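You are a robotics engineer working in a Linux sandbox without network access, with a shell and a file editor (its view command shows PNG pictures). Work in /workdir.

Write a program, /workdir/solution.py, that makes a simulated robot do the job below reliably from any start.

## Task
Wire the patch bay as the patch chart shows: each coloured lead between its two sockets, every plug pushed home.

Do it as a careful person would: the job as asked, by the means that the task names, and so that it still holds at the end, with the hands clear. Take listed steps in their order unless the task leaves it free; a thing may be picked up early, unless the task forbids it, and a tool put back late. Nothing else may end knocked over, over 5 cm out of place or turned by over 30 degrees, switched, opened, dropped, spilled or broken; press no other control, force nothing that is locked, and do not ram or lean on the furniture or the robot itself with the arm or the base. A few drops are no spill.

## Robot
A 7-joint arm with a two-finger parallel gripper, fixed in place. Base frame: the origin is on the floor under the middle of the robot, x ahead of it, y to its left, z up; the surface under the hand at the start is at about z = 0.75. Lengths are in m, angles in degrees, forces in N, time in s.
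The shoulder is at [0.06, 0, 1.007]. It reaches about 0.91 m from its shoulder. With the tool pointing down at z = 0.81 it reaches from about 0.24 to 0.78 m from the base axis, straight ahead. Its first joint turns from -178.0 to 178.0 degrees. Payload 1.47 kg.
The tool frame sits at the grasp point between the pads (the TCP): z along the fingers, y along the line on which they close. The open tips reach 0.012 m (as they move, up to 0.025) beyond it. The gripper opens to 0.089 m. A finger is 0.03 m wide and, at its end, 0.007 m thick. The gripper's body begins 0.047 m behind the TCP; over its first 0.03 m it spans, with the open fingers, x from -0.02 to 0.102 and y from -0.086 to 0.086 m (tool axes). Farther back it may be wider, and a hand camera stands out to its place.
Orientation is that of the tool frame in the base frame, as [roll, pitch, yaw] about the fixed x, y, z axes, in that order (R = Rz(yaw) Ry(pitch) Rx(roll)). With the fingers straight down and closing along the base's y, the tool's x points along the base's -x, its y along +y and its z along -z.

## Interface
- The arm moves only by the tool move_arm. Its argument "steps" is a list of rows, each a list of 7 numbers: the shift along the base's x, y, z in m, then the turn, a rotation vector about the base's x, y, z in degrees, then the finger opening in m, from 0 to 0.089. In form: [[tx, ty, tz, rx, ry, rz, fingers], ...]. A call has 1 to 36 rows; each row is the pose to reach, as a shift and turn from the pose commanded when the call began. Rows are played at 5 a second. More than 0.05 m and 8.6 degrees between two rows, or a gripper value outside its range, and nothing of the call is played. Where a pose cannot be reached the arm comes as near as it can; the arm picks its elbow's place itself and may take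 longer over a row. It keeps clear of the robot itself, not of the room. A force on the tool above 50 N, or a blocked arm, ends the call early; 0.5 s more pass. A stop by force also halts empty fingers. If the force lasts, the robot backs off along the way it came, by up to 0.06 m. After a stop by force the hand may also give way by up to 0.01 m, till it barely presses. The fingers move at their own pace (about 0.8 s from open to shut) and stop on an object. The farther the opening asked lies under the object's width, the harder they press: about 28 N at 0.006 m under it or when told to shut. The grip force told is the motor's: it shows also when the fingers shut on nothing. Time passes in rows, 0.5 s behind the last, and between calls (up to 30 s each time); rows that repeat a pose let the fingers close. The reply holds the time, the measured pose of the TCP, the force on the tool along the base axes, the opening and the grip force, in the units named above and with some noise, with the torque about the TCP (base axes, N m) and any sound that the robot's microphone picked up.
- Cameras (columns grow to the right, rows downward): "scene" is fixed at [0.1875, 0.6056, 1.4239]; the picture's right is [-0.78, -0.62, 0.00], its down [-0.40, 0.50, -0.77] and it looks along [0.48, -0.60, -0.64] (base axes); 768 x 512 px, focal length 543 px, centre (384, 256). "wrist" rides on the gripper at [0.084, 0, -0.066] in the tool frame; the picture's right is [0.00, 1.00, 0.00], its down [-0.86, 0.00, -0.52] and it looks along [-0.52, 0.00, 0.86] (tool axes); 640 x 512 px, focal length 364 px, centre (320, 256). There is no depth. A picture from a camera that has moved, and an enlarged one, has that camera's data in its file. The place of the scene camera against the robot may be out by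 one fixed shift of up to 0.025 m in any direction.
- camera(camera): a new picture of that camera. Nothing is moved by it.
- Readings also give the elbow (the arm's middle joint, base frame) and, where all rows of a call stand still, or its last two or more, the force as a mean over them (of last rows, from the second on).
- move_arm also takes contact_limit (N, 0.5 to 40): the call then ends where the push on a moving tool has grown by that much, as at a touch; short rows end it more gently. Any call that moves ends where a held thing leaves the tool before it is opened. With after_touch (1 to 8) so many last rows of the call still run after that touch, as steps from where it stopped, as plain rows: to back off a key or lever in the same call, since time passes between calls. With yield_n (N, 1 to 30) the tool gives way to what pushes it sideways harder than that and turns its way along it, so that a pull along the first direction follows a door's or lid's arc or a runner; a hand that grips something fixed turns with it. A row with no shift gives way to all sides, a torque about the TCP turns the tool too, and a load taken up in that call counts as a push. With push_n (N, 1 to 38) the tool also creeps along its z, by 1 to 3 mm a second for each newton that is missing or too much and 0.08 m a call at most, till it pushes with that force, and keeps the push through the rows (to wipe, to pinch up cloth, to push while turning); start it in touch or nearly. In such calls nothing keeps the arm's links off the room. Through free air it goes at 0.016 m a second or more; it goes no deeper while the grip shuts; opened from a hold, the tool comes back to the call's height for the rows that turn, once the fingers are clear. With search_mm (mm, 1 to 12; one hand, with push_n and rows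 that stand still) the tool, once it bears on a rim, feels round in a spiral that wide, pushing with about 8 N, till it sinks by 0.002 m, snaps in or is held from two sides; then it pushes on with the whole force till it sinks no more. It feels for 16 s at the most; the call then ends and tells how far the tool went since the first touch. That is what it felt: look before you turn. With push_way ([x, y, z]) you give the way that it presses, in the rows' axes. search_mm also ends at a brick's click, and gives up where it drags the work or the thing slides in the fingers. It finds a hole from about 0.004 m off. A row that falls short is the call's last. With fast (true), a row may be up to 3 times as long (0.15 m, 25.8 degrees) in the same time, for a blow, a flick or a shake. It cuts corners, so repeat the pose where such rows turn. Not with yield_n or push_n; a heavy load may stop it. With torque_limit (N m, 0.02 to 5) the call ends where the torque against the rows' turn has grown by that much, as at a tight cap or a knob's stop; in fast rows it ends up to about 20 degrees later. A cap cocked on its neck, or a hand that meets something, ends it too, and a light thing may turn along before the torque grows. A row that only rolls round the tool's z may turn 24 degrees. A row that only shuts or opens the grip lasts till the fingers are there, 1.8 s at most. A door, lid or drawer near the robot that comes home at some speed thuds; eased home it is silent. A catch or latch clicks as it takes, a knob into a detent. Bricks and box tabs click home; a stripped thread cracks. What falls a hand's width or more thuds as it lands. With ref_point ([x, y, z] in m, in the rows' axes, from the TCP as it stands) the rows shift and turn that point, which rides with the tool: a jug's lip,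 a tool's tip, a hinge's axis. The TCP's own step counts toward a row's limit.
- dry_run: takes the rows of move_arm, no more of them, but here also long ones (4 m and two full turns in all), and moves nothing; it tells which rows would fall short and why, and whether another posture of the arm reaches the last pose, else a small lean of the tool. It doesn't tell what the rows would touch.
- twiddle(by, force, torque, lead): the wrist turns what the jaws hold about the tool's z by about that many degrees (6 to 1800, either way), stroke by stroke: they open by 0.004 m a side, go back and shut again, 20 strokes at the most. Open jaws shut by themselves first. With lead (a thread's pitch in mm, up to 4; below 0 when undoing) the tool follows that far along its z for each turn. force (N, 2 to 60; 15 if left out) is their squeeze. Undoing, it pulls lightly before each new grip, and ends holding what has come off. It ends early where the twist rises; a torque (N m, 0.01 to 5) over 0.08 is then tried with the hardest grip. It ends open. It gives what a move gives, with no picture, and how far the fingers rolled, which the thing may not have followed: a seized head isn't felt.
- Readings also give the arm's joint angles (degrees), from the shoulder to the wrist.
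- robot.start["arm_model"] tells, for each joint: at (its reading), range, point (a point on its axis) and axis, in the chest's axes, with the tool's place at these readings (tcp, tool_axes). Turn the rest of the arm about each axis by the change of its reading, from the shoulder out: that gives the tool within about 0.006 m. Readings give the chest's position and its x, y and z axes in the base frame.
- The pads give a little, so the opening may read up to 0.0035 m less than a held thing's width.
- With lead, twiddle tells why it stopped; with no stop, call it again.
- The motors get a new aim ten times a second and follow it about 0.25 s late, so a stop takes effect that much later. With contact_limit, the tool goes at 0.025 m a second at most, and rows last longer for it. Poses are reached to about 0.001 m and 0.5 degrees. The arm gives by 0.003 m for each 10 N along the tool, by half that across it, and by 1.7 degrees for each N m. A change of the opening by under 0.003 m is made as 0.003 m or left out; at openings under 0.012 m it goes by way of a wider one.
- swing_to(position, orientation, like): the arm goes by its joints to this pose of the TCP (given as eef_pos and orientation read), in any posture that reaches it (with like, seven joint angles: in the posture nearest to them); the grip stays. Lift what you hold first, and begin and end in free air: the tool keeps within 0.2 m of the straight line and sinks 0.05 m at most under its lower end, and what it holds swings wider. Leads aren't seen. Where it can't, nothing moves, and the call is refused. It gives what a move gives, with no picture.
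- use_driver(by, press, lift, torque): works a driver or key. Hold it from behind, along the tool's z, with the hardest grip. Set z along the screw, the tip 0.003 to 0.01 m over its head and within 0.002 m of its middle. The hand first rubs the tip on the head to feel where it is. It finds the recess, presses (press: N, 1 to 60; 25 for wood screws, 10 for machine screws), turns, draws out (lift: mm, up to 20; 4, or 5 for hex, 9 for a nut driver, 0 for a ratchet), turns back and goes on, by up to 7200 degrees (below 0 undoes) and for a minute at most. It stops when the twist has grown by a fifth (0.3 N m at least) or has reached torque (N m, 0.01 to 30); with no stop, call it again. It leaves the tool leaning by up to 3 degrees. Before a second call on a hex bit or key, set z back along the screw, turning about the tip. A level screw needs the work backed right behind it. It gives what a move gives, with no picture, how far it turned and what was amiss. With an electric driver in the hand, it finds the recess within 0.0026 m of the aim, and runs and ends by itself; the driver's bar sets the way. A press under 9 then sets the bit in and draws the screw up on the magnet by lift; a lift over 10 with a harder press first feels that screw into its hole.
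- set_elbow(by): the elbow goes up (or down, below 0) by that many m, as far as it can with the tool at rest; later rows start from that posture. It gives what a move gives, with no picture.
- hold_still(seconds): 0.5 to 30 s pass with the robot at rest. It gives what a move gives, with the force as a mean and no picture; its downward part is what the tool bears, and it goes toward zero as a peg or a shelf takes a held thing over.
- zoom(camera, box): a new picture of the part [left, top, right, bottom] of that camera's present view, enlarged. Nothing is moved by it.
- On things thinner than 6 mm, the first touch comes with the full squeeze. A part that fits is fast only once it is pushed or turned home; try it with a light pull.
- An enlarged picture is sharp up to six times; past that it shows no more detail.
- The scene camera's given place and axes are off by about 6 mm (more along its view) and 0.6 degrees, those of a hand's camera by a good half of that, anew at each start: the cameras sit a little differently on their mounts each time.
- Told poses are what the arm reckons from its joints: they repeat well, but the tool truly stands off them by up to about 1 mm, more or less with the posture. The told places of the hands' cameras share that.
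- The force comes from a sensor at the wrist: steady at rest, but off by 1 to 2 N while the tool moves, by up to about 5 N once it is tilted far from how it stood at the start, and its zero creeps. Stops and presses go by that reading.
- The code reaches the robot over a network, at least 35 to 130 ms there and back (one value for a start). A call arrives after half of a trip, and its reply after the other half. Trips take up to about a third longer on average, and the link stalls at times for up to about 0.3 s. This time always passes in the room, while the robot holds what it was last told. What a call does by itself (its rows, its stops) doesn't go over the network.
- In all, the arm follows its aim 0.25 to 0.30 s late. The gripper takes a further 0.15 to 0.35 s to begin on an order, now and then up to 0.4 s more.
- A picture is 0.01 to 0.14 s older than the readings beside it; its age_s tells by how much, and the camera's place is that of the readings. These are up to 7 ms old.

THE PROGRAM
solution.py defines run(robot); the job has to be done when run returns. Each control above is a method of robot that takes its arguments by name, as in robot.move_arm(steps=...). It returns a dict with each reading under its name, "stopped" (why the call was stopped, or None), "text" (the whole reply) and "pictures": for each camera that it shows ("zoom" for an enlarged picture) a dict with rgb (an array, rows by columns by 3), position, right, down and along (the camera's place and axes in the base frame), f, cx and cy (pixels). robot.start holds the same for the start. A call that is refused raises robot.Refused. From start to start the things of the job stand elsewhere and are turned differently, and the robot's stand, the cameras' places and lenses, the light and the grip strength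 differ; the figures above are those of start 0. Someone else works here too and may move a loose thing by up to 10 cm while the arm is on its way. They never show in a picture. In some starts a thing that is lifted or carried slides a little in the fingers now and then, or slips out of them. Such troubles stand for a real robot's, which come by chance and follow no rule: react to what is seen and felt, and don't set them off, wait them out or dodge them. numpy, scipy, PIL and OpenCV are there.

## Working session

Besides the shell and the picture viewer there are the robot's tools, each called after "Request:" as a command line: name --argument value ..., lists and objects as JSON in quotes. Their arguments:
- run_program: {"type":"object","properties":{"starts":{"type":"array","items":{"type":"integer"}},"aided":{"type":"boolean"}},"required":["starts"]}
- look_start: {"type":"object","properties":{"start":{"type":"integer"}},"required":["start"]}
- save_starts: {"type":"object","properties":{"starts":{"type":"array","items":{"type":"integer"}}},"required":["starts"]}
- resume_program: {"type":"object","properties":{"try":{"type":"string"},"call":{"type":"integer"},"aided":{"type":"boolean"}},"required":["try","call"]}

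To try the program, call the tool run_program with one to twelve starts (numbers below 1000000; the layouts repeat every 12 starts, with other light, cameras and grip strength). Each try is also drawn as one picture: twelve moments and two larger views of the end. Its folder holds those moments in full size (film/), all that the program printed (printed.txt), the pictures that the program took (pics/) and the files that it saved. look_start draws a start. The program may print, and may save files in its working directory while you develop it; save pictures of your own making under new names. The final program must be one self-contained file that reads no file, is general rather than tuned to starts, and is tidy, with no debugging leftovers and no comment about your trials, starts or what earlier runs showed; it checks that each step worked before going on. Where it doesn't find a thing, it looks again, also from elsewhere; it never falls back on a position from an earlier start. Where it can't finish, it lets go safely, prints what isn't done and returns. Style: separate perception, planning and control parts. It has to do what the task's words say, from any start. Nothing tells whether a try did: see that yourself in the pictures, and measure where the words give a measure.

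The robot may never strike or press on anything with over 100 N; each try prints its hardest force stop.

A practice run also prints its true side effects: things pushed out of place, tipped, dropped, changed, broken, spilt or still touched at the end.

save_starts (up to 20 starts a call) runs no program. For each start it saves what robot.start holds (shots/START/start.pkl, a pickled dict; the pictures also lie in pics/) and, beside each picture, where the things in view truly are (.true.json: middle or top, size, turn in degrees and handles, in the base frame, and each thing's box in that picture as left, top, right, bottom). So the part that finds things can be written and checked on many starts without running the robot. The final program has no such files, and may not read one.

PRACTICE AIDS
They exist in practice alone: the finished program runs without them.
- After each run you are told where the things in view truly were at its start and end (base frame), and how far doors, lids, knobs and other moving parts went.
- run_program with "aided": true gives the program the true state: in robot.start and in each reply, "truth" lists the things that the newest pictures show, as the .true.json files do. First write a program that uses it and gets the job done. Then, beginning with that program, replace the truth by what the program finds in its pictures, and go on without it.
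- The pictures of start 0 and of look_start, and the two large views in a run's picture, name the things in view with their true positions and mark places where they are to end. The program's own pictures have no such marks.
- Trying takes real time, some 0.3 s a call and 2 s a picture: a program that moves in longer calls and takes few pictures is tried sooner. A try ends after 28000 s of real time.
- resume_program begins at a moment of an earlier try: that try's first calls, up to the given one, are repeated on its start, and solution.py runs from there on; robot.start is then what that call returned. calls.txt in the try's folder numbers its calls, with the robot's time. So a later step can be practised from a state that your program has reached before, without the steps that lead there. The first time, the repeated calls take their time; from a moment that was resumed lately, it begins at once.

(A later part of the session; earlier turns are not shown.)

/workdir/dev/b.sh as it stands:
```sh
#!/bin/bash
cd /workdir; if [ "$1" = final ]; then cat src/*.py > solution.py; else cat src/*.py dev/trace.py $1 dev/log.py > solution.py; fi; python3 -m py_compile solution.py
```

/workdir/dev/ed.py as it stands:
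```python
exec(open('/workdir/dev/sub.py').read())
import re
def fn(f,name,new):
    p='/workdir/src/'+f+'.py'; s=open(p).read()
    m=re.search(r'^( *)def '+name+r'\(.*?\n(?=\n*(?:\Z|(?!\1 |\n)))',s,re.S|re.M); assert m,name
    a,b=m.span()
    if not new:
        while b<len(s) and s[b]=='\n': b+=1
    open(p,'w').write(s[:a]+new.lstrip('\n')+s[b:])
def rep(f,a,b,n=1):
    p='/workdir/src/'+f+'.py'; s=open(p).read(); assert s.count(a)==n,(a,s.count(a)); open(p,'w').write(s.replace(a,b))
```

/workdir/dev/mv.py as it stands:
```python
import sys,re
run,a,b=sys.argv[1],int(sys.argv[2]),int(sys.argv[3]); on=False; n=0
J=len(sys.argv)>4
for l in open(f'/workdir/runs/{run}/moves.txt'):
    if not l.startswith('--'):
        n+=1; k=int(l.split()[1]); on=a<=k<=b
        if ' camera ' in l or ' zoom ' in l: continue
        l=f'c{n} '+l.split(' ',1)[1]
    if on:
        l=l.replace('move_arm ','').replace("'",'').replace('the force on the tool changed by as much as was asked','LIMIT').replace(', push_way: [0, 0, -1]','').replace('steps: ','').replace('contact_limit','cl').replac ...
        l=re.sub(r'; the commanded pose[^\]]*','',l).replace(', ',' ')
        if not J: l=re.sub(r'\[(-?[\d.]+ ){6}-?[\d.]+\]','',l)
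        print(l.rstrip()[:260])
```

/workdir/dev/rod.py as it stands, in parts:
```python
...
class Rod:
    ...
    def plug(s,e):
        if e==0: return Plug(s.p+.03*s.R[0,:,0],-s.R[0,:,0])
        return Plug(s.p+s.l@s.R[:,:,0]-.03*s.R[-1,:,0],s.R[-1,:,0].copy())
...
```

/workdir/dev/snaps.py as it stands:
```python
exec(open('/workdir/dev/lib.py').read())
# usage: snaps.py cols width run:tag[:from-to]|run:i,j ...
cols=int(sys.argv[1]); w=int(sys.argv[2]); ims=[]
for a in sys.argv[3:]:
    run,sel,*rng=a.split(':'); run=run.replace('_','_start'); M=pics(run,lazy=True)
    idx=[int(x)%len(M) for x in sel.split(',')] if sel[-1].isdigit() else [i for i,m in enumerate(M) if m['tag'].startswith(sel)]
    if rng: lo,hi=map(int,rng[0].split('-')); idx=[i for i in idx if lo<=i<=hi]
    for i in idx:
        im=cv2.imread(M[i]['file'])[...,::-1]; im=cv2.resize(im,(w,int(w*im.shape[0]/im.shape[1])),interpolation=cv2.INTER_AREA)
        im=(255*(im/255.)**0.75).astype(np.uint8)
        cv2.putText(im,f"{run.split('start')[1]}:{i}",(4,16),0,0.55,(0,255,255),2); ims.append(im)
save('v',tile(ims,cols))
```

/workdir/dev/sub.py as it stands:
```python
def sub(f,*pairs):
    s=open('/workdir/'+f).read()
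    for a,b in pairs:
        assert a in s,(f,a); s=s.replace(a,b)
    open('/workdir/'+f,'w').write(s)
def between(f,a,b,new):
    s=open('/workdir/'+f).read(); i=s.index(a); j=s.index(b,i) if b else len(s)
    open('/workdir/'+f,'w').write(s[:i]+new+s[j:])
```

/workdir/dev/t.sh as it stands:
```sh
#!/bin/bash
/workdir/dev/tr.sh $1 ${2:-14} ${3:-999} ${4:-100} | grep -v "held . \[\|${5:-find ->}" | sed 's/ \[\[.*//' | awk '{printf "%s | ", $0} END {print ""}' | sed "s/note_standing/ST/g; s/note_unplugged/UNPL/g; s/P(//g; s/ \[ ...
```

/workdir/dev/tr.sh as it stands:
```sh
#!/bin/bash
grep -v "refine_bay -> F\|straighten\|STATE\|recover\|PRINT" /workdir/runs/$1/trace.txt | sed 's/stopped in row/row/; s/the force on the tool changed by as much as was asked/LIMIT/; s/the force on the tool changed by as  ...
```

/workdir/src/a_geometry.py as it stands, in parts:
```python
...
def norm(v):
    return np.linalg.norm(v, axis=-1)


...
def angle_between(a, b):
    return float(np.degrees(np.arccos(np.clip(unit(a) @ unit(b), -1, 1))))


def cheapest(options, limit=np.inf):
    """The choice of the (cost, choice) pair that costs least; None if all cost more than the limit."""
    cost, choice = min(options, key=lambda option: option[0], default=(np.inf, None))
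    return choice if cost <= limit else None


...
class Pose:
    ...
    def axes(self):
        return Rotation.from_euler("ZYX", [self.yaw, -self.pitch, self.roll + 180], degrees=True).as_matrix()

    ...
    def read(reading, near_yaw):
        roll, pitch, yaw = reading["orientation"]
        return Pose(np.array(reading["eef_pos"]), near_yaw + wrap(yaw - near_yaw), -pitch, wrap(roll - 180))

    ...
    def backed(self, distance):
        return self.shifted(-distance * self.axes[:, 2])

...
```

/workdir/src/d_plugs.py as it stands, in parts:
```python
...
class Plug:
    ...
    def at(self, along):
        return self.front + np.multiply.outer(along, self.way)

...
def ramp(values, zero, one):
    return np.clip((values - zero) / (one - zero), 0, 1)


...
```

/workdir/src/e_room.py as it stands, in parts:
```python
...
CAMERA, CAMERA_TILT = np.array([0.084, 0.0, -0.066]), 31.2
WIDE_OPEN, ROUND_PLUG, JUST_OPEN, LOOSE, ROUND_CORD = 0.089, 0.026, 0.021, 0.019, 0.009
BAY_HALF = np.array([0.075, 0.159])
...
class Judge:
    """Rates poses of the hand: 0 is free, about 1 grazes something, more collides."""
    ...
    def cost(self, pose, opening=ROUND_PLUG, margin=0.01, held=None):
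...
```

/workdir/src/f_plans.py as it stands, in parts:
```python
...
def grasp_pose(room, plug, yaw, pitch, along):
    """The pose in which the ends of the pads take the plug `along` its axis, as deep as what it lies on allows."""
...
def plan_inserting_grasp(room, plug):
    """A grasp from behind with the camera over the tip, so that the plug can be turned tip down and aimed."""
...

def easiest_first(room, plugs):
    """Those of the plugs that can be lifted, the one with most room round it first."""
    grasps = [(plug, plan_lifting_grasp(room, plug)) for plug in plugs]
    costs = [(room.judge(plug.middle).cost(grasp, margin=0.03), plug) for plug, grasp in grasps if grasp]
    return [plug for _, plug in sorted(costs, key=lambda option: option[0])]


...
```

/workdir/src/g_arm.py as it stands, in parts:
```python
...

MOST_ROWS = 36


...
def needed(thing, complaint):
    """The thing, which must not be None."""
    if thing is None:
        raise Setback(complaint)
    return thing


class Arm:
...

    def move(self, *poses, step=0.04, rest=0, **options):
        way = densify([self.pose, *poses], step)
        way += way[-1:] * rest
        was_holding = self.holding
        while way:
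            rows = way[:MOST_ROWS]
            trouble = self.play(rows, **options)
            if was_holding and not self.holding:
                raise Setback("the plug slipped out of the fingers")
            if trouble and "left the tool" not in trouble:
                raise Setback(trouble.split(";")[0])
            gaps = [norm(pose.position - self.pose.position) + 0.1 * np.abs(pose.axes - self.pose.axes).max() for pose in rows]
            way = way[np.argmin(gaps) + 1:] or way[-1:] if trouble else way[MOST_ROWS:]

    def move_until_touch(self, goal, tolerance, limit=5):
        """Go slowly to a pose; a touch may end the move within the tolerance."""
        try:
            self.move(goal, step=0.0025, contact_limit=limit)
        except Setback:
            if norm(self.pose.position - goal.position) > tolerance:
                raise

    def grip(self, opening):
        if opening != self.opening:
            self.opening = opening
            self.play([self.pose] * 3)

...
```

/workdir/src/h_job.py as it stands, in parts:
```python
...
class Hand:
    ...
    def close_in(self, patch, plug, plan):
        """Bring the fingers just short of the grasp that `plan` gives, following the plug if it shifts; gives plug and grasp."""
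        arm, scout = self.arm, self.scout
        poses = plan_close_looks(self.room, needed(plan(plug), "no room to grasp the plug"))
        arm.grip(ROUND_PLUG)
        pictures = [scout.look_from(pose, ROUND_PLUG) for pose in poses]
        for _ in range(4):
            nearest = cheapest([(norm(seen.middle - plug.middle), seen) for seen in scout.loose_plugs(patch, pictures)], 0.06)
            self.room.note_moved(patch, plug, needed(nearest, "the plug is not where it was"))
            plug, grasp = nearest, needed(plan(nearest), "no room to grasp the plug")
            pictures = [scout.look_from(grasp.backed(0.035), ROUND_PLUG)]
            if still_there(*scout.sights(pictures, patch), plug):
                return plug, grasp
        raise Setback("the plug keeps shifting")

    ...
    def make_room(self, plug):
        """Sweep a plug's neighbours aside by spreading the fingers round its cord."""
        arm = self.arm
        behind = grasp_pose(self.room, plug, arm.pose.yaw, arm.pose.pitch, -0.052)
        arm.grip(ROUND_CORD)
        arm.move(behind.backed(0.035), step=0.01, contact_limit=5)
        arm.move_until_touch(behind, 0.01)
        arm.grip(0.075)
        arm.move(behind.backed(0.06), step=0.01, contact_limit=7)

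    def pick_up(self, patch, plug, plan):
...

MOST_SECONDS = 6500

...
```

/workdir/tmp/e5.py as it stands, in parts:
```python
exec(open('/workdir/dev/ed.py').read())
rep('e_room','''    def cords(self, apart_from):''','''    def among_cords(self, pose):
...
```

```bash
cd /workdir && dev/t.sh 043_start111 14 75 130; python3 dev/snaps.py 4 480 043_111:22,28,29,30,49,50,51,52
```

```text
#14 move_lead blue [0.418 -0.140 0.756] az165 dr0 | #17 draw_out [0.519 -0.169 0.755] | #17 pull_up | #18 find_bay | #20 insert_first blue [0.430 -0.028 0.756] az97 dr0 | #26 ST 6 blue 0.011 | #27 HEIGHT 6 -0.1 | #29 unplug 6 | #29 UNPL 6 | #31 move_lead blue [0.394 -0.111 0.756] az47 dr0 | #36 move_lead blue [0.488 -0.096 0.758] az147 dr3 | #41 insert_first blue [0.449 -0.059 0.756] az111 dr-0 | #47 ST 6 blue 0.011 | #48 HEIGHT 6 -0.1 | #50 unplug 6 | #50 UNPL 6 | #52 move_lead blue [0.440 -0.061 0.756] az123 dr0 | #57 move_lead blue [0.354 -0.099 0.756] az48 dr0 | #62 insert_first blue [0.388 -0.078 0.756] az91 dr-0 | #68 ST 6 blue 0.011 | #69 HEIGHT 6 0.2 | #71 unplug 6 | #71 UNPL 6 | #73 move_lead blue [0.437 -0.172 0.756] az-110 dr6 | 
```

View /workdir/tmp/v.png

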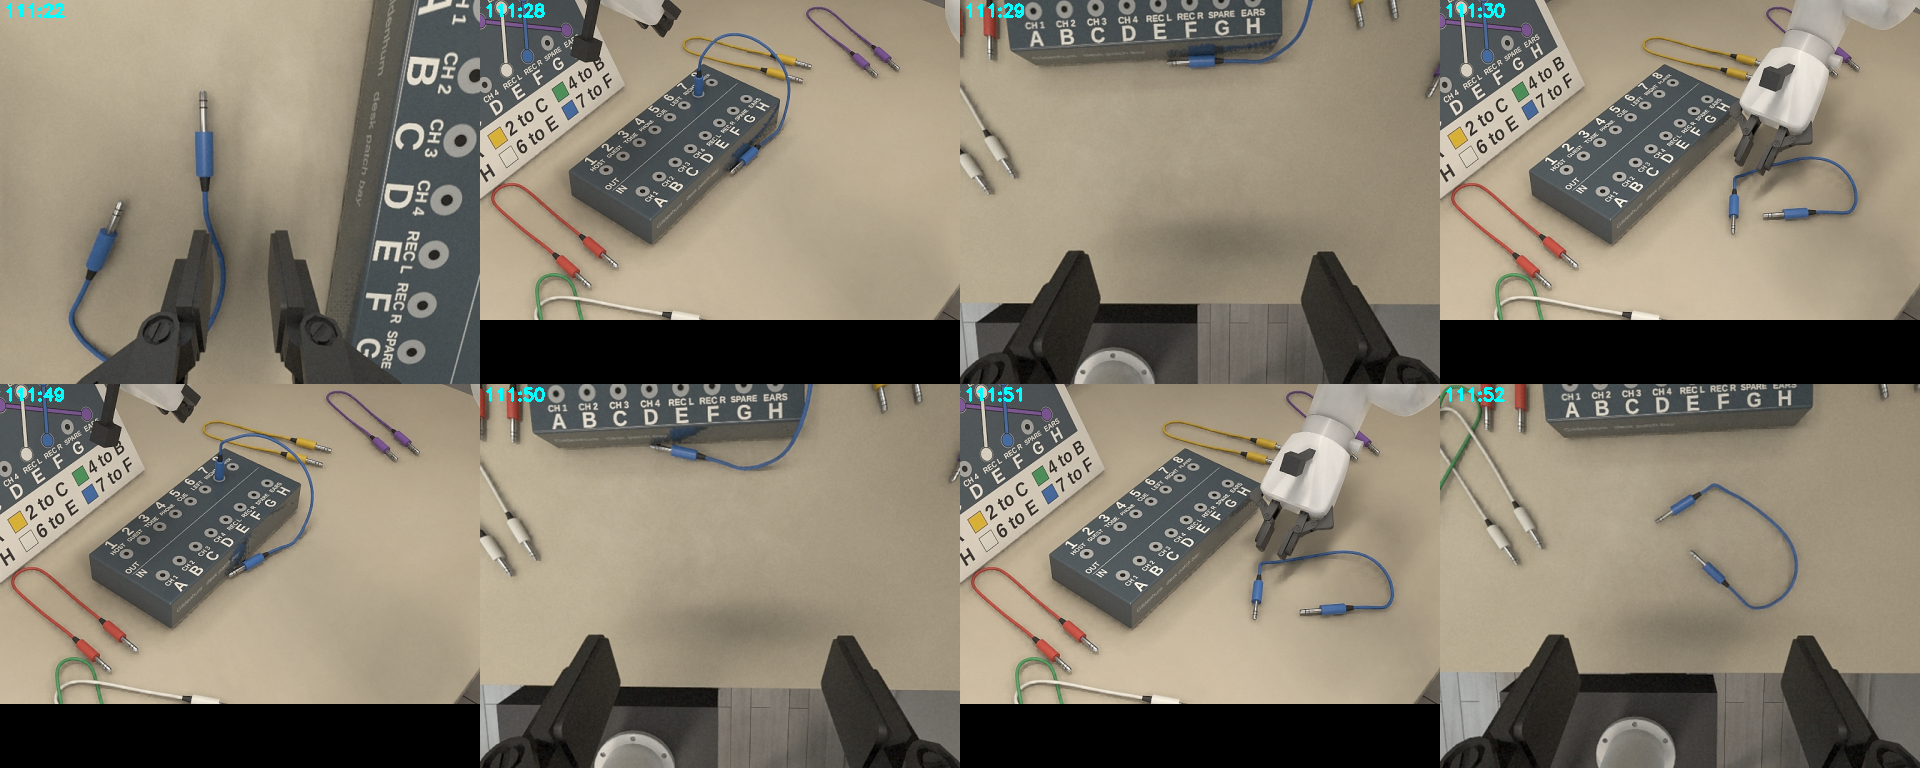

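```bash
cd /workdir && for r in runs/031_* runs/036_* runs/043_*; do n=$(grep -c " unplug " $r/trace.txt); s=$(grep -c "Setback" $r/printed.txt); t=$(tail -1 $r/calls.txt | cut -c1-60); echo "$r unplug=$n setbacks=$s $t"; done; dev/t.sh 043_start111 73 150 130; cat dev/trace.py | head -120
```

```text
runs/031_start84 unplug=0 setbacks=0 630 1561.7 s move_arm
runs/031_start85 unplug=0 setbacks=0 663 1663.7 s move_arm
runs/031_start86 unplug=0 setbacks=0 608 1594.5 s move_arm
runs/031_start87 unplug=0 setbacks=0 632 1555.2 s move_arm
runs/031_start88 unplug=0 setbacks=0 603 1482.0 s move_arm
runs/031_start89 unplug=0 setbacks=0 621 1528.3 s move_arm
runs/031_start90 unplug=0 setbacks=0 683 1735.7 s move_arm
runs/031_start91 unplug=0 setbacks=0 664 1673.2 s move_arm
runs/031_start92 unplug=1 setbacks=0 754 1910.1 s move_arm
runs/031_start93 unplug=3 setbacks=0 1121 2853.6 s zoom
runs/031_start94 unplug=0 setbacks=0 782 1946.0 s move_arm
runs/031_start95 unplug=0 setbacks=0 704 1783.9 s move_arm
runs/036_start100 unplug=0 setbacks=0 606 1506.8 s move_arm
runs/036_start101 unplug=0 setbacks=0 638 1557.4 s move_arm
runs/036_start102 unplug=0 setbacks=0 656 1659.4 s move_arm
runs/036_start103 unplug=1 setbacks=0 1114 2826.2 s move_arm
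runs/036_start104 unplug=0 setbacks=0 612 1502.7 s move_arm
runs/036_start105 unplug=1 setbacks=0 761 1874.8 s move_arm
runs/036_start106 unplug=0 setbacks=0 611 1474.5 s move_arm
runs/036_start107 unplug=0 setbacks=0 704 1781.0 s move_arm
runs/036_start96 unplug=0 setbacks=0 688 1638.2 s move_arm
runs/036_start97 unplug=0 setbacks=0 835 2037.9 s move_arm
runs/036_start98 unplug=0 setbacks=0 631 1587.8 s move_arm
runs/036_start99 unplug=0 setbacks=0 697 1737.5 s move_arm
runs/043_start108 unplug=0 setbacks=0 451 1364.8 s move_arm
runs/043_start109 unplug=0 setbacks=0 693 2034.0 s move_arm
runs/043_start110 unplug=0 setbacks=0 640 1916.1 s move_arm
runs/043_start111 unplug=5 setbacks=0 1177 3762.3 s move_arm
runs/043_start112 unplug=0 setbacks=0 635 1915.1 s move_arm
runs/043_start113 unplug=0 setbacks=0 654 1897.4 s move_arm
runs/043_start114 unplug=0 setbacks=0 703 2115.2 s move_arm
runs/043_start115 unplug=0 setbacks=0 712 2093.7 s move_arm
runs/043_start116 unplug=0 setbacks=0 675 1976.7 s move_arm
runs/043_start117 unplug=1 setbacks=0 1082 3071.8 s move_arm
runs/043_start118 unplug=1 setbacks=0 711 2023.0 s move_arm
runs/043_start119 unplug=0 setbacks=0 726 2139.4 s move_arm
#73 move_lead blue [0.437 -0.172 0.756] az-110 dr6 | #76 SETBACK row 7: LIMIT [move_lead, move_lead, lay, move] | #77 find_bay | #79 find_bay | #80 move_lead blue [0.515 0.032 0.756] az-22 dr0 | #85 insert_first blue [0.395 -0.079 0.756] az80 dr-0 | #91 ST 6 blue 0.011 | #92 HEIGHT 6 -0.1 | #94 unplug 6 | #94 UNPL 6 | #96 move_lead blue [0.425 -0.153 0.756] az-130 dr1 | #101 move_lead blue [0.415 -0.171 0.756] az-78 dr-0 | #106 insert_first blue [0.445 -0.051 0.756] az112 dr0 | #112 ST 6 blue 0.011 | #113 HEIGHT 6 0.2 | #115 unplug 6 | #115 UNPL 6 | #117 move_lead blue [0.428 -0.146 0.756] az-156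 dr-1 | #122 move_lead blue [0.380 -0.082 0.756] az126 dr1 | #127 insert_first blue [0.453 -0.054 0.756] az96 dr0 | #133 ST 6 blue 0.011 | #134 HEIGHT 6 0.0 | #136 insert_second blue [0.503 -0.086 0.757] az121 dr-0 | #140 REGRIP 3 [-5.4 0. -1.4] 1.5 s35 | #143 ST 13 blue 0.011 | #144 HEIGHT 13 0.1 | #146 move_lead white [0.415 0.141 0.764] az-150 dr-12 | #149 slide_out | 


# ---- dev tracing ----
import builtins as _b, traceback as _tb
np.set_printoptions(suppress=True, precision=4, linewidth=200)
_T = open('trace.txt', 'w')
_NAMES = {0: 'red', 1: 'yellow', 3: 'green', 4: 'purple', 5: 'white', 6: 'blue'}
def _fmt(v):
    if isinstance(v, Patch): return _NAMES[v.sockets[0]]
    if isinstance(v, Plug): return f"P({v.front.round(4)} az{azimuth(v.way):.0f} dr{v.droop:.0f} {'' if v.support is None else v.support.round(2)})"
    if isinstance(v, Pose): return f"H({v.position.round(3)} {v.yaw:.0f} {v.pitch:.0f})"
    if isinstance(v, Frame): return f"F({v.origin.round(4)} {v.yaw:.1f})"
    if isinstance(v, (list, tuple)): return '[' + ' '.join(_fmt(x) for x in v[:2]) + ']'
    if isinstance(v, (float, np.floating)): return f'{v:.4f}'
    if isinstance(v, (int, str, np.ndarray, np.integer, np.bool_)) or v is None: return str(v)
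    return '.'
def _t(*a): _b.print(f'#{len(SPY.meta)-1}', *a, file=_T, flush=True); _b.print('--', *a, file=SPY.log, flush=True)
def _wrap(owner, name, before=True):
    f = owner[name] if isinstance(owner, dict) else getattr(owner, name)
    def g(*a, **k):
        if before: _t(name, *(_fmt(x) for x in a if _fmt(x) != '.'))
        r = f(*a, **k)
        if r is not None or not before: _t('  ', name, '->', _fmt(r))
        return r
    owner.__setitem__(name, g) if isinstance(owner, dict) else setattr(owner, name, g)
for _n in ('move_lead', 'draw_out', 'slide_out', 'insert_first', 'insert_second', 'recover', 'reseat', 'unplug', 'clear_hole', 'make_room', 'pull_up'): _wrap(Hand, _n)
for _n in ('find_bay', 'inspect'): _wrap(Scout, _n)
_wrap(Arm, 'straighten'); _wrap(Scout, 'find', False); _wrap(Room, 'note_standing'); _wrap(Room, 'note_unplugged')
for _n in ('standing_height', 'refine_bay', 'plan_slackening', 'plan_rocking'): _wrap(globals(), _n, False)
_mh = measure_held
def measure_held(picture, pose, expected, in_socket=False, doubt=1):
    marks = 3 - in_socket; r = _mh(picture, pose, expected, in_socket, doubt); SPY.meta[-1].update(tag='held', expected=(expected.front, expected.way), marks=marks, doubt=doubt)
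    _t('   held' if doubt == 1 else 'REGRIP', marks, None if r is None else f"{((r.middle - expected.middle) * 1000).round(1)} {angle_between(r.way, expected.way):.1f} s{angle_between(r.way, UP):.0f}" + f' k{r.way[1] * 57:.0f}' * bool(abs(r.way[1]) > 0.03)); return r
def _snap(job, tag):
    c = SPY.start['pictures'].get('scene')
    if c is None: c = SPY.start['pictures']['scene'] = SPY.camera(camera='scene')['pictures']['scene']
    P = Picture(c); X = job.room.bay.to_base([-0.08, 0.03, 0.02]); u, v = P.project(X); h = min(P.f * 0.22 / P.depth(X), 255)
    u = np.clip(u, 1.5 * h, 768 - 1.5 * h); v = np.clip(v, h, 512 - h); SPY.tag = 'snap ' + tag
    SPY.zoom(camera='scene', box=[int(x) for x in (u - 1.5 * h, v - h, u + 1.5 * h, v + h)]); SPY.tag = ''
def _traced(name):
    f = getattr(Job, name)
    def g(job, patch, *a):
        SPY.extra = dict(mount=job.scout.arm.mount, colour=patch.rgb, paper=job.scout.paper, name=_fmt(patch), bay=(job.room.bay.origin, job.room.bay.axes), colours=[p.rgb for p in job.scout.patches])
        job.scout.arm.play([job.scout.arm.pose]); _keep(job)
        try: return f(job, patch, *a)
        except Setback as e: _t('SETBACK', e, [f.name for f in _tb.extract_tb(e.__traceback__) if f.name != 'g'][1:]); raise
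        finally: _snap(job, _fmt(patch))
    setattr(Job, name, g)
_ph = Hand.press_home
def _press(hand, socket, hole):
    ch = hand.check_hold
    def c(**k):
        r = ch(**k); tr = [t['centre'][2] for t in SPY.truth or [] if t['name'].endswith('plug') and norm((np.array(t['centre']) - hole)[:2]) < 0.012]
        _t('HEIGHT', socket, f'{(r.front[2] - hole[2]) * 1000:.1f}', *tr); return r
    hand.check_hold = c
    try: return _ph(hand, socket, hole)
    finally: del hand.check_hold
Hand.press_home = _press
import pickle as _pk, io as _io, base64 as _b64
class _P(_pk.Pickler):
    def persistent_id(s, o): return o.__name__ if isinstance(o, type) and o.__name__ in ('Room', 'Bay', 'Frame', 'Patch', 'Plug', 'Pose') else None
class _U(_pk.Unpickler):
    def persistent_load(s, n): return globals()[n]
STATES = []
def _keep(job):
    a = job.scout.arm; _t('STATE', SPY.n)
    _P(open(f'state{SPY.n}.pkl', 'wb')).dump((job.room, job.scout.patches, job.scout.paper, a.mount, a.pose, a.opening, {k: v for k, v in a.reading.items() if k != 'pictures'}))
_traced('advance'); _traced('park')
class _Enough(Exception): pass
_att = Job.attempt; _SETBACKS = []; MOST_SETBACKS = 8; MOST_TIME = 2200
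def _attempt(job, *a):
    ok = _att(job, *a)
    if not ok: _SETBACKS.append(1)
    if len(_SETBACKS) >= MOST_SETBACKS or SPY.last['time_s'] > MOST_TIME: raise _Enough
    return ok
Job.attempt = _attempt
def print(*a, **k):
    if 'file' in k: return _b.print(*a, **k)
    _t('PRINT', *a) if a[0].startswith('Setback') else _b.print(*a)
def run(robot):
    job = Job(robot)
    if STATES:
        a = job.scout.arm; st = min((_U(_io.BytesIO(_b64.b64decode(s))).load() for s in STATES), key=lambda s: norm(s[4].position - a.pose.position))
        job.room, job.scout.patches, job.scout.paper, a.mount, a.pose, a.opening, _ = st; job.scout.room = job.hand.room = job.room
        job.scout.study_bay = job.scout.study_chart = job.survey = lambda: None
    try: job.work()
    except _Enough: _b.print('cut short')
    _b.print(len(job.room.home), 'home', len(_SETBACKS), 'setbacks'); _t('END', len(job.room.home), 'home', len(_SETBACKS), 'setbacks', SPY.last['time_s'])
```

```bash
cd /workdir && grep -h -B0 "REGRIP" runs/043_start117/trace.txt | tr '\n' '|' | cut -c1-2500; echo; echo; grep -h "REGRIP" runs/043_start115/trace.txt | tr '\n' '|'; echo; echo; grep -h "REGRIP" runs/036_start96/trace.txt | tr '\n' '|'; echo; cat runs/043_*/trace.txt | grep -c insert_second;  cat runs/043_*/trace.txt | grep -c REGRIP; grep -n "insert_second" runs/043_start117/trace.txt
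```

```text
#51 REGRIP 3 [ 0.8 -0.   2.4] 4.7 s42|--|#75 REGRIP 3 [6.5 0.1 3. ] 8.5 s29|--|#99 REGRIP 3 [ 6.1  0.2 -6.3] 16.4 s21|#100 REGRIP 3 [ 3.1  0.1 -1.4] 7.2 s30|--|#124 REGRIP 3 [-3.2  0.1 -7.9] 10.4 s26|--|#148 REGRIP 3 [4.3 0.1 0.8] 10.5 s27|--|#182 REGRIP 3 [-9.  -0.1 -8.2] 2.2 s40|#183 REGRIP 3 [-14.5   0.  -19.6] 0.3 s38|#184 REGRIP 3 [-16.3   6.2 -20.2] 13.7 s37 k-13|#185 REGRIP 3 [-24.5   5.6 -10.2] 20.1 s62 k-12|--|#192 REGRIP 3 [-11.9  -0.1 -11.3] 4.9 s42|#193 REGRIP 3 [-14.4   0.  -20.8] 5.8 s32|#194 REGRIP 3 [-16.3   6.1 -19.7] 13.5 s40 k-13|--|#201 REGRIP 3 [-10.5  -0.1  -8.5] 3.0 s40|#202 REGRIP 3 [ -9.8   0.  -12.9] 2.7 s35|#203 REGRIP 3 [-15.4  -0.  -19.3] 1.7 s35|#204 REGRIP 3 [-15.    5.8 -19.1] 13.5 s39 k-13|--|#211 REGRIP 3 [-8.1 -0.1 -7. ] 0.4 s37|#212 REGRIP 3 [ -7.9   0.  -11.4] 2.3 s39|#213 REGRIP 3 [-14.3   0.  -18.9] 3.2 s34|#214 REGRIP 3 [-15.6   5.9 -18.9] 13.5 s39 k-13|--|#221 REGRIP 3 [-8.3 -0.1 -7.2] 2.9 s40|#222 REGRIP 3 [ -9.2   0.  -12.1] 2.8 s34|#223 REGRIP 3 [-15.3  -0.  -18.5] 0.9 s36|#224 REGRIP 3 [-14.3   5.6 -18.5] 13.5 s39 k-13|--|#242 REGRIP 3 [-4.6 -0.1 -2.5] 1.3 s36|


#32 REGRIP 3 [-15.7  -0.  -17.7] 5.7 s31|#33 REGRIP 3 [-16.2   3.7 -16.4] 9.1 s37 k-9|#34 REGRIP 3 [-15.6  -0.  -17.7] 0.0 s37|#35 REGRIP 3 [-17.1  -0.  -14. ] 1.7 s43|#42 REGRIP 3 [-6.  -0.  -4.8] 4.5 s33|#66 REGRIP 3 [-4.2 -0.  -1. ] 2.1 s35|#90 REGRIP 3 [ 1.   0.  -1.8] 9.8 s27|#114 REGRIP 3 [-1.2 -0.  -0.2] 6.3 s31|#144 REGRIP 3 [-2.  -0.  -1.6] 6.7 s31|#168 REGRIP 3 [-3.8 -0.  -3.7] 5.7 s31|

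#32 REGRIP 3 [-3.7  0.   0.6] 1.8 s35|#56 REGRIP 3 [-3.  -0.  -4.5] 8.5 s29|#90 REGRIP 3 [-8.7  0.  -9. ] 7.4 s30|#91 REGRIP 3 [-10.3   0.  -10.4] 1.9 s35|#92 REGRIP 3 [-17.8   0.  -14.3] 1.5 s39|#93 REGRIP 3 [-15.8   5.3 -15.5] 13.5 s40 k-13|#100 REGRIP 3 [-5.1  0.  -2.4] 2.7 s35|#124 REGRIP 3 [-2.8 -0.  -4.1] 9.7 s27|#148 REGRIP 3 [-4.5  0.  -3.8] 5.1 s32|#172 REGRIP 3 [-4.3  0.  -5.3] 6.7 s30|
86
97
50:#47 insert_second blue P([ 0.4518 -0.1758  0.7566] az-172 dr-0 [1.09])
77:#71 insert_second white P([ 0.4588 -0.196   0.7593] az138 dr-2 [1.02])
103:#95 insert_second purple P([ 0.4468 -0.108   0.7568] az134 dr11 [1.1])
129:#120 insert_second green P([ 0.4795 -0.1011  0.7566] az117 dr-0 [1.09])
153:#144 insert_second yellow P([ 0.4295 -0.0294  0.7603] az146 dr-4 [1.02])
186:#178 insert_second red P([ 0.4872 -0.0295  0.7588] az140 dr-2 [1.03])
192:#185 SETBACK the plug does not come to lie right in the fingers ['insert_second', 'regrip']
199:#188 insert_second red P([ 0.4738 -0.0166  0.7582] az124 dr-1 [1.05])
204:#194 SETBACK no room to change the grasp ['insert_second', 'regrip', 'needed']
211:#197 insert_second red P([ 0.5003 -0.0249  0.7591] az129 dr-2 [1.02])
217:#204 SETBACK the plug does not come to lie right in the fingers ['insert_second', 'regrip']
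224:#207 insert_second red P([ 0.4956 -0.0269  0.7582] az132 dr-0 [1.02])
230:#214 SETBACK the plug does not come to lie right in the fingers ['insert_second', 'regrip']
237:#217 insert_second red P([ 0.4944 -0.0268  0.7588] az134 dr-1 [1.03])
243:#224 SETBACK the plug does not come to lie right in the fingers ['insert_second', 'regrip']
265:#238 insert_second red P([0.5031 0.0119 0.7598] az121 dr17 [1.1])
```

```bash
cd /workdir && sed -n 1,60p src/d_plugs.py; grep -n "def measure_held" -A45 src/d_plugs.py
```

```text
# ---------------------------------------------------------------------------
# Perception: the plugs
# ---------------------------------------------------------------------------

SHAFT_LENGTH, BARREL_LENGTH, SLEEVE_LENGTH = 0.030, 0.034, 0.012
BARREL_RADIUS, RING_GAP = 0.007, 0.005
REAR_RIM, FRONT_RIM, RING_PAIR = range(3)
CROSS_MARKS = np.array([[-BARREL_LENGTH, 0.007], [0, 0.0062], [0.0202, 0.003]])
LYING_Z = TABLE_Z + BARREL_RADIUS
CLEARLY_SEEN = 0.6


@dataclass
class Plug:
    """A plug: where its shaft leaves the barrel, which way its tip points, and how well each picture bears it out."""
    front: np.ndarray
    way: np.ndarray
    support: np.ndarray = None

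    def at(self, along):
        return self.front + np.multiply.outer(along, self.way)

    @property
    def tip(self):
        return self.at(SHAFT_LENGTH)

    @property
    def middle(self):
        return self.at(-BARREL_LENGTH / 2)

    @property
    def tail(self):
        return self.at(-BARREL_LENGTH - SLEEVE_LENGTH)

    @property
    def droop(self):
        return angle_between(self.way, UP) - 90

    @property
    def flipped(self):
        return Plug(self.at(-BARREL_LENGTH), -self.way)

    def inside(self, frame):
        return Plug(frame.to_local(self.front), self.way @ frame.axes, self.support)

    def outside(self, frame):
        return Plug(frame.to_base(self.front), frame.axes @ self.way, self.support)


def ramp(values, zero, one):
    return np.clip((values - zero) / (one - zero), 0, 1)


def chroma(rgb):
    """Colour without brightness, as (warm against cold, green against magenta)."""
    return np.log(np.asarray(rgb, np.float32) + 4) @ np.float32([[1, -0.58], [0, 1.16], [-1, -0.58]])


def tint_map(picture, rgb, paper):
    """How much each pixel has the given colour, from 0 to 1."""
265:def measure_held(picture, pose, expected, in_socket=False, doubt=1):
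266-    """The plug between the fingers in the tool frame, or None. Mostly it lies in the plane of the pads, seldom askew.
267-
268-    A socket hides its rings, and its rear end may lie outside the picture."""
269-    ways = [unit(expected.way * [1, 0, 1] + [0, 0.08 * skew, 0]) for skew in ([0] if in_socket else range(-3, 4))]
270-    guesses = [Plug(expected.middle * [1, 0, 1] + way * BARREL_LENGTH / 2, way) for way in ways]
271-    for marks in [[REAR_RIM, FRONT_RIM]] if in_socket else [[REAR_RIM, FRONT_RIM, RING_PAIR], [FRONT_RIM, RING_PAIR]]:
272-        plug = cheapest([(cost + 1.5 * (guess.way[1] != 0), fit) for guess in guesses
273-                         for cost, fit in fit_marks(picture, guess.outside(pose), marks, doubt)], 2.2 * len(marks))
274-        if plug:
275-            return plug.inside(pose)
276-    return None
277-
278-
279-def standing_height(sights, hole):
280-    """How far above the bay the barrel of a plug standing in the hole is; None if no such plug shows."""
281-    heights = np.arange(0, 0.026, 0.001)
282-    ways = unit(np.array(list(itertools.product(*[(-0.12, -0.06, 0, 0.06, 0.12)] * 2, [-1.0]))))
283-    scores = np.array([[sight.match(hole - height * ways, ways).max() for height in heights] for sight in sights])
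284-    scores = np.sort(scores, 0)[-2:].mean(0) + 0.1 * (heights == 0)
285-    return heights[scores.argmax()] if scores.max() > 0.5 else None
286-
287-
```

```bash
cd /workdir && python3 dev/snaps.py 6 320 043_117:196,200,201,202,203,204 043_115:27,31,32,33,34,35; python3 dev/mv.py 043_start117 200 202
```

```text
c836 200 {15 cl: 5} [0.5038 -0.0277 0.7788] [179.9 10.2 127.7] [0.0 -0.6 -0.4] 0.0264
c837 200 {3} [0.5037 -0.0278 0.7787] [179.9 10.2 127.7] [0.0 -0.8 -0.4] 0.0141  [mf: [-0.03 -0.72 -0.39]]
c838 200 {8 cl: 7} [0.439 0.0112 0.7929] [-180.0 11.1 101.6] [0.1 -0.5 -0.5] 0.0141
c839 200 {5 cl: 5} [0.44 0.0109 0.7818] [-180.0 11.1 101.6] [0.2 -0.2 -0.4] 0.0141
c840 200 {3} [0.4399 0.0111 0.7817] [179.9 11.1 101.6] [0.4 -0.4 0.2] 0.0187  [mf: [0.32 -0.44 -0.13]]
c841 200 {12 cl: 7} [0.4455 -0.0151 0.7805] [180.0 -52.9 101.6] [0.1 0.6 -0.7] 0.0187
c842 200 {1 cl: 5} [0.4455 -0.0153 0.7795] [-180.0 -52.8 101.5] [0.1 0.7 -0.7] 0.0187
c843 200 {3} [0.4455 -0.0153 0.7795] [-180.0 -52.8 101.6] [0.0 0.5 -0.9] 0.0141  [mf: [0.1 0.64 -0.83]]
-- REGRIP 3 [-10.5  -0.1  -8.5] 3.0 s40
c845 201 {3} [0.4455 -0.0153 0.7796] [-180.0 -52.8 101.6] [0.0 0.6 -1.0] 0.0185  [mf: [0.0 0.63 -0.82]]
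c846 201 {8 cl: 7} [0.4489 -0.0298 0.7791] [-179.9 -55.7 101.4] [0.0 0.8 -0.6] 0.0187
c847 201 {1 cl: 5} [0.4489 -0.0298 0.7782] [-179.9 -55.7 101.5] [-0.1 0.9 -0.2] 0.0187
c848 201 {3} [0.449 -0.0299 0.7782] [-180.0 -55.6 101.6] [-0.2 0.5 -0.4] 0.0141  [mf: [-0.15 0.75 -0.09]]
-- REGRIP 3 [ -9.8   0.  -12.9] 2.7 s35
c850 202 {3} [0.4491 -0.0299 0.7781] [-179.8 -56.1 101.4] [-0.2 0.6 -0.7] 0.0187  [mf: [-0.22 0.71 -0.53]]
c851 202 {8 cl: 7} [0.4528 -0.0447 0.7797] [-179.7 -53.0 101.3] [0.1 0.8 -0.8] 0.0187
c852 202 {1 cl: 5} [0.4527 -0.0446 0.7784] [-179.6 -53.1 101.3] [0.0 0.9 -0.7] 0.0187
c853 202 {3} [0.4529 -0.0446 0.7789] [-179.7 -53.1 101.4] [0.0 0.6 -0.9] 0.0136  [mf: [0.08 0.79 -0.66]]
```

View /workdir/tmp/v.png

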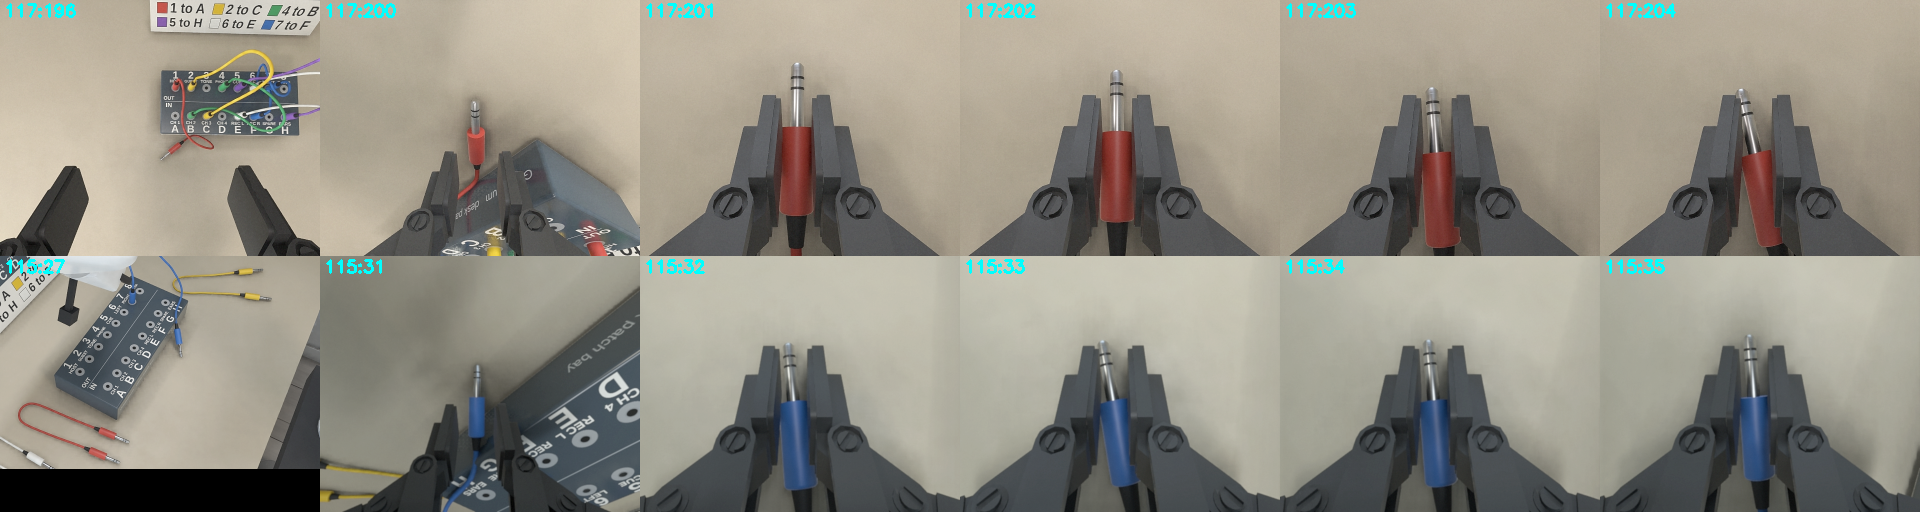

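```bash
cd /workdir && grep -h -A1 "make_room" runs/043_*/trace.txt runs/036_*/trace.txt | cut -c1-150 | head -40; grep -l make_room runs/0[34]*/trace.txt; python3 dev/snaps.py 4 480 043_108:32,34 043_111:195,197; for r in 108 111 115 117; do grep STATE runs/043_start$r/trace.txt | tr '\n' ' ' | sed 's/ STATE /:/g'; echo; done
```

```text
#34 make_room P([ 0.485  -0.0621  0.7564] az124 dr-0 [1.08 1.04])
#34 SETBACK stopped in row 11: the force on the tool changed by as much as was asked ['move_lead', 'move_lead', 'pick_up', 'make_room', 'move_until_to
#35 PRINT Setback: stopped in row 11: the force on the tool changed by as much as was asked.
--
#197 make_room P([0.385  0.1524 0.7577] az162 dr0 [1.08 1.05])
#197 SETBACK stopped in row 11: the force on the tool changed by as much as was asked ['move_lead', 'move_lead', 'pick_up', 'make_room', 'move_until_t
#198 PRINT Setback: stopped in row 11: the force on the tool changed by as much as was asked.
--
#203 make_room P([0.3874 0.1248 0.7577] az-178 dr-2 [1.07 1.05])
#207 slide_out
runs/043_start108/trace.txt
runs/043_start111/trace.txt
#13:34 #18:55 #23:77 #29:102 #35:125 #41:149 #46:172 #52:198 #58:223 #64:248 #70:272 #75:295 #81:315 #87:339 #96:370 #101:396 #107:424 
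#13:34 #18:72 #28:107 #30:128 #35:149 #40:170 #49:201 #51:222 #56:243 #61:265 #70:296 #72:317 #77:340 #84:366 #93:397 #95:418 #100:439 #105:460 #114:491 #116:512 #121:533 #126:555 #135:587 #145:627 #150:650 #159:684 #169:724 #174:747 #183:780 #193:820 #198:843 #208:883 #217:916 #227:956 #232:981 #241:1015 #251:1055 #256:1080 #265:1113 
#13:32 #18:54 #27:85 #36:131 #47:173 #52:194 #61:227 #71:267 #76:292 #85:326 #95:366 #100:388 #109:421 #119:461 #120:466 #130:513 #139:547 #149:587 #154:609 #163:643 
#13:35 #14:39 #21:82 #31:145 #37:170 #46:201 #56:241 #61:265 #70:298 #80:338 #85:361 #94:393 #105:438 #110:460 #119:492 #129:531 #134:553 #143:587 #153:629 #158:653 #163:676 #168:699 #177:732 #186:778 #195:820 #205:868 #215:916 #225:964 #228:987 #237:1020 
```

View /workdir/tmp/v.png

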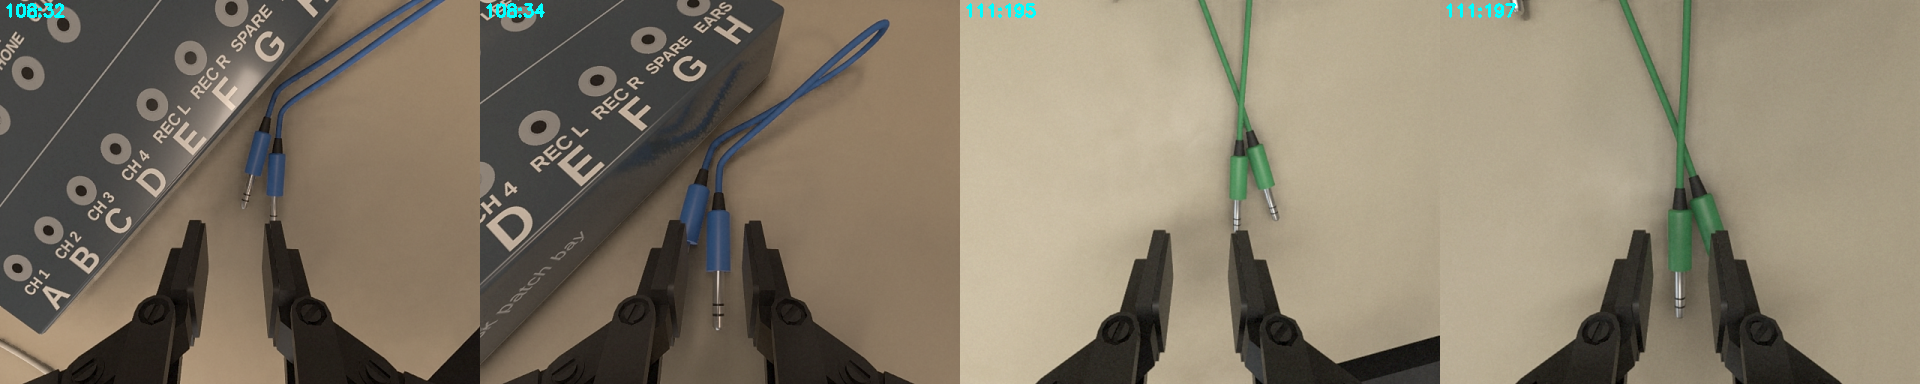

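```bash
cd /workdir && cat > tmp/p.py <<'EOF'
exec(open('dev/ed.py').read())
rep('g_arm', "MOST_ROWS = 36\n", "MOST_ROWS, MOST_TILT = 36, 22\n")
rep('g_arm', '''    def move(self, *poses, step=0.04, rest=0, **options):
''', '''    def next_stretch(self, way, guarded):
        """As much of the way as one call takes. Tilting shifts the force sensor's zero, so a guarded call tilts the tool only so far."""
        too_far = [guarded and angle_between(pose.axes[:, 2], self.pose.axes[:, 2]) > MOST_TILT for pose in way[1:MOST_ROWS]]
        return way[:1 + (too_far + [True]).index(True)]

    def move(self, *poses, step=0.04, rest=0, **options):
''')
rep('g_arm', "            rows = way[:MOST_ROWS]\n", "            rows = self.next_stretch(way, \"contact_limit\" in options)\n")
rep('g_arm', "if trouble else way[MOST_ROWS:]", "if trouble else way[len(rows):]")
rep('f_plans', '''def easiest_first(room, plugs):''', '''def plan_spreading(room, plug, now):
    """Where the nearly shut fingers get between a plug and its neighbours: round its cord or round its shaft."""
    judge, options = Judge(room, [], [], 0.0), []
    others = np.array([other.at(-0.02) for plugs in room.loose.values() for other in plugs if other is not plug])
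    for along in (-0.052, 0.019):
        pose = grasp_pose(room, plug, now.yaw, now.pitch, along)
        options.append((judge.cost(pose, SPREAD) + ramp(norm(others - plug.at(along)).min(), 0.06, 0), pose))
    return cheapest(options)


def easiest_first(room, plugs):''')
rep('e_room', "WIDE_OPEN, ROUND_PLUG, JUST_OPEN, LOOSE, ROUND_CORD = 0.089, 0.026, 0.021, 0.019, 0.009", "WIDE_OPEN, SPREAD, ROUND_PLUG, JUST_OPEN, LOOSE, ROUND_CORD = 0.089, 0.075, 0.026, 0.021, 0.019, 0.009")
rep('h_job', '''        """Sweep a plug's neighbours aside by spreading the fingers round its cord."""
        arm = self.arm
        behind = grasp_pose(self.room, plug, arm.pose.yaw, arm.pose.pitch, -0.052)
        arm.grip(ROUND_CORD)
        arm.move(behind.backed(0.035), step=0.01, contact_limit=5)
        arm.move_until_touch(behind, 0.01)
        arm.grip(0.075)
        arm.move(behind.backed(0.06), step=0.01, contact_limit=7)
''', '''        """Sweep a plug's neighbours aside by spreading the fingers."""
        arm, between = self.arm, plan_spreading(self.room, plug, self.arm.pose)
        arm.grip(ROUND_CORD)
        arm.move(between.backed(0.035), step=0.01, contact_limit=5)
        arm.move_until_touch(between, 0.01)
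        arm.grip(SPREAD)
        arm.move(between.backed(0.06), step=0.01, contact_limit=7)
''')
rep('h_job', '''        for _ in range(4):
            grasp = needed(plan_inserting_grasp(self.room, plug), "no room to change the grasp")
            arm.grip(LOOSE)
''', '''        for opening in LOOSE + np.array([0, 0.004, 0.009, 0.015]):
            grasp = needed(plan_inserting_grasp(self.room, plug), "no room to change the grasp")
            arm.grip(opening)
''')
rep('h_job', "MOST_SECONDS = 6500", "MOST_SECONDS = 10000")
EOF
python3 tmp/p.py; cat dev/st.py; (python3 dev/st.py 043_115:85 043_117:820 043_108:55; echo "MOST_TIME=520; MOST_SETBACKS=2") > dev/x2.py; dev/b.sh dev/x2.py; sed -n '85p;131p;173p' runs/043_start115/calls.txt; sed -n '820p;868p' runs/043_start117/calls.txt;  sed -n '55p;77p' runs/043_start108/calls.txt; dev/t.sh 043_start108 13 50 110
```

```text
import sys,base64
# usage: st.py 020_48:123 ... > extra.py
print('STATES =',[base64.b64encode(open('/workdir/runs/%s/state%s.pkl'%tuple(a.replace('_','_start').split(':')),'rb').read()).decode() for a in sys.argv[1:]])
85 262.4 s move_arm
131 369.8 s move_arm
173 467.4 s move_arm
820 2410.6 s move_arm
868 2521.1 s move_arm
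55 184.9 s move_arm
77 259.2 s move_arm
#14 move_lead blue [0.542 -0.301 0.756] az180 dr-0 | #19 insert_first blue [0.480 -0.056 0.756] az81 dr-0 | #22 SETBACK row 20: LIMIT [insert_first, insert, move] | #23 find_bay | #25 insert_first blue [0.471 -0.057 0.756] az78 dr0 | #28 SETBACK row 20: LIMIT [insert_first, insert, move] | #29 find_bay | #31 move_lead blue [0.485 -0.063 0.758] az125 dr-0 | #34 make_room [0.485 -0.062 0.756] az124 dr-0 [1.08 1.04]) | #34 SETBACK row 11: LIMIT [move_lead, move_lead, pick_up, make_room, move_until_touch, move] | #35 find_bay | #37 move_lead blue [0.485 -0.062 0.756] az124 dr0 | #42 insert_first blue [0.437 -0.06 0.756] az84 dr0 | #45 SETBACK row 20: LIMIT [insert_first, insert, move] | #46 find_bay | #48 insert_first blue [0.439 -0.058 0.758] az108 dr-1 | 
```

Request:
resume_program --try "043_start115" --call 85

```text
start 115: the program ran to its end; ended at 571 s after 117 calls; force stops 0; side effects: none; picture: runs/044_start115/film.png
truly, at the start (base frame, m): green patch lead middle [0.524, 0.421, 0.753]; green plug middle [0.408, 0.4, 0.757], turned -77.0 degrees; green plug middle [0.418, 0.356, 0.757], turned -77.0 degrees; white patch lead middle [0.69, 0.379, 0.753]; white plug middle [0.57, 0.404, 0.757], turned -91.0 degrees; white plug middle [0.569, 0.358, 0.757], turned -91.0 degrees; red patch lead middle [0.592, 0.278, 0.753]; red plug middle [0.47, 0.29, 0.757], turned -85.0 degrees; red plug middle [0.474, 0.244, 0.757], turned -85.0 degrees; blue patch lead middle [0.749, -0.177, 0.753]; blue plug middle [0.649, -0.155, 0.757], turned -94.0 degrees; blue plug middle [0.646, -0.201, 0.757], turned -94.0 degrees; yellow patch lead middle [0.601, -0.242, 0.753]; yellow plug middle [0.479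, -0.242, 0.757], turned -78.0 degrees; yellow plug middle [0.488, -0.287, 0.757], turned -78.0 degrees; purple patch lead middle [0.703, -0.385, 0.753]
truly, at the end (base frame, m): green patch lead middle [0.524, 0.418, 0.753]; green plug middle [0.408, 0.4, 0.757], turned -77.0 degrees; green plug middle [0.416, 0.355, 0.757], turned -76.0 degrees; white patch lead middle [0.386, -0.033, 0.754]; white plug middle [0.386, 0.102, 0.757], turned -171.0 degrees; white plug middle [0.306, 0.054, 0.757], turned -160.0 degrees; red patch lead middle [0.592, 0.278, 0.753]; red plug middle [0.47, 0.29, 0.757], turned -85.0 degrees; red plug middle [0.474, 0.244, 0.757], turned -85.0 degrees; blue patch lead middle [0.551, -0.074, 0.895]; blue plug middle [0.581, -0.043, 0.813], turned 179.0 degrees; blue plug middle [0.516, -0.005, 0.813], turned -107.0 degrees; yellow patch lead middle [0.472, -0.217, 0.753]; purple patch lead middle [0.703, -0.385, 0.753]; purple plug middle [0.602, -0.317, 0.757], turned -113.0 degrees; purple plug middle [0.584, -0.359, 0.757], turned -113.0 degrees
cut short
2 home 1 setbacks
```

```bash
cd /workdir; ls runs | tail -2; dev/t.sh 044_start115 0 99 120; (python3 dev/st.py 043_108:102; echo "MOST_TIME=700; MOST_SETBACKS=3") > dev/x2.py; dev/b.sh dev/x2.py
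```

```text
043_start119
044_start115
#0 insert_second blue [0.445 -0.012 0.767] az134 dr34 | #4 REGRIP 3 [-16. -0. -17.7] 5.8 s31 | #5 REGRIP 3 [-16.9 5.9 -18.] 13.6 s37 k-13 | #6 REGRIP 3 [-14.5 -0. -16.] 0.5 s37 | #7 REGRIP 3 [-8.8 -0. -5.5] 1.1 s46 | #7 SETBACK the plug does not come to lie right in the fingers [insert_second, regrip] | #9 find_bay | #11 insert_second blue [0.376 -0.006 0.756] az136 dr-0 | #15 REGRIP 3 [-4. -0. -3.2] 4.8 s32 | #18 ST 13 blue 0.010 | #19 HEIGHT 13 0.2 | #21 move_lead white [0.561 0.401 0.798] az-179 dr-26 | #25 END 2 home 1 setbacks 570.5 | 
```

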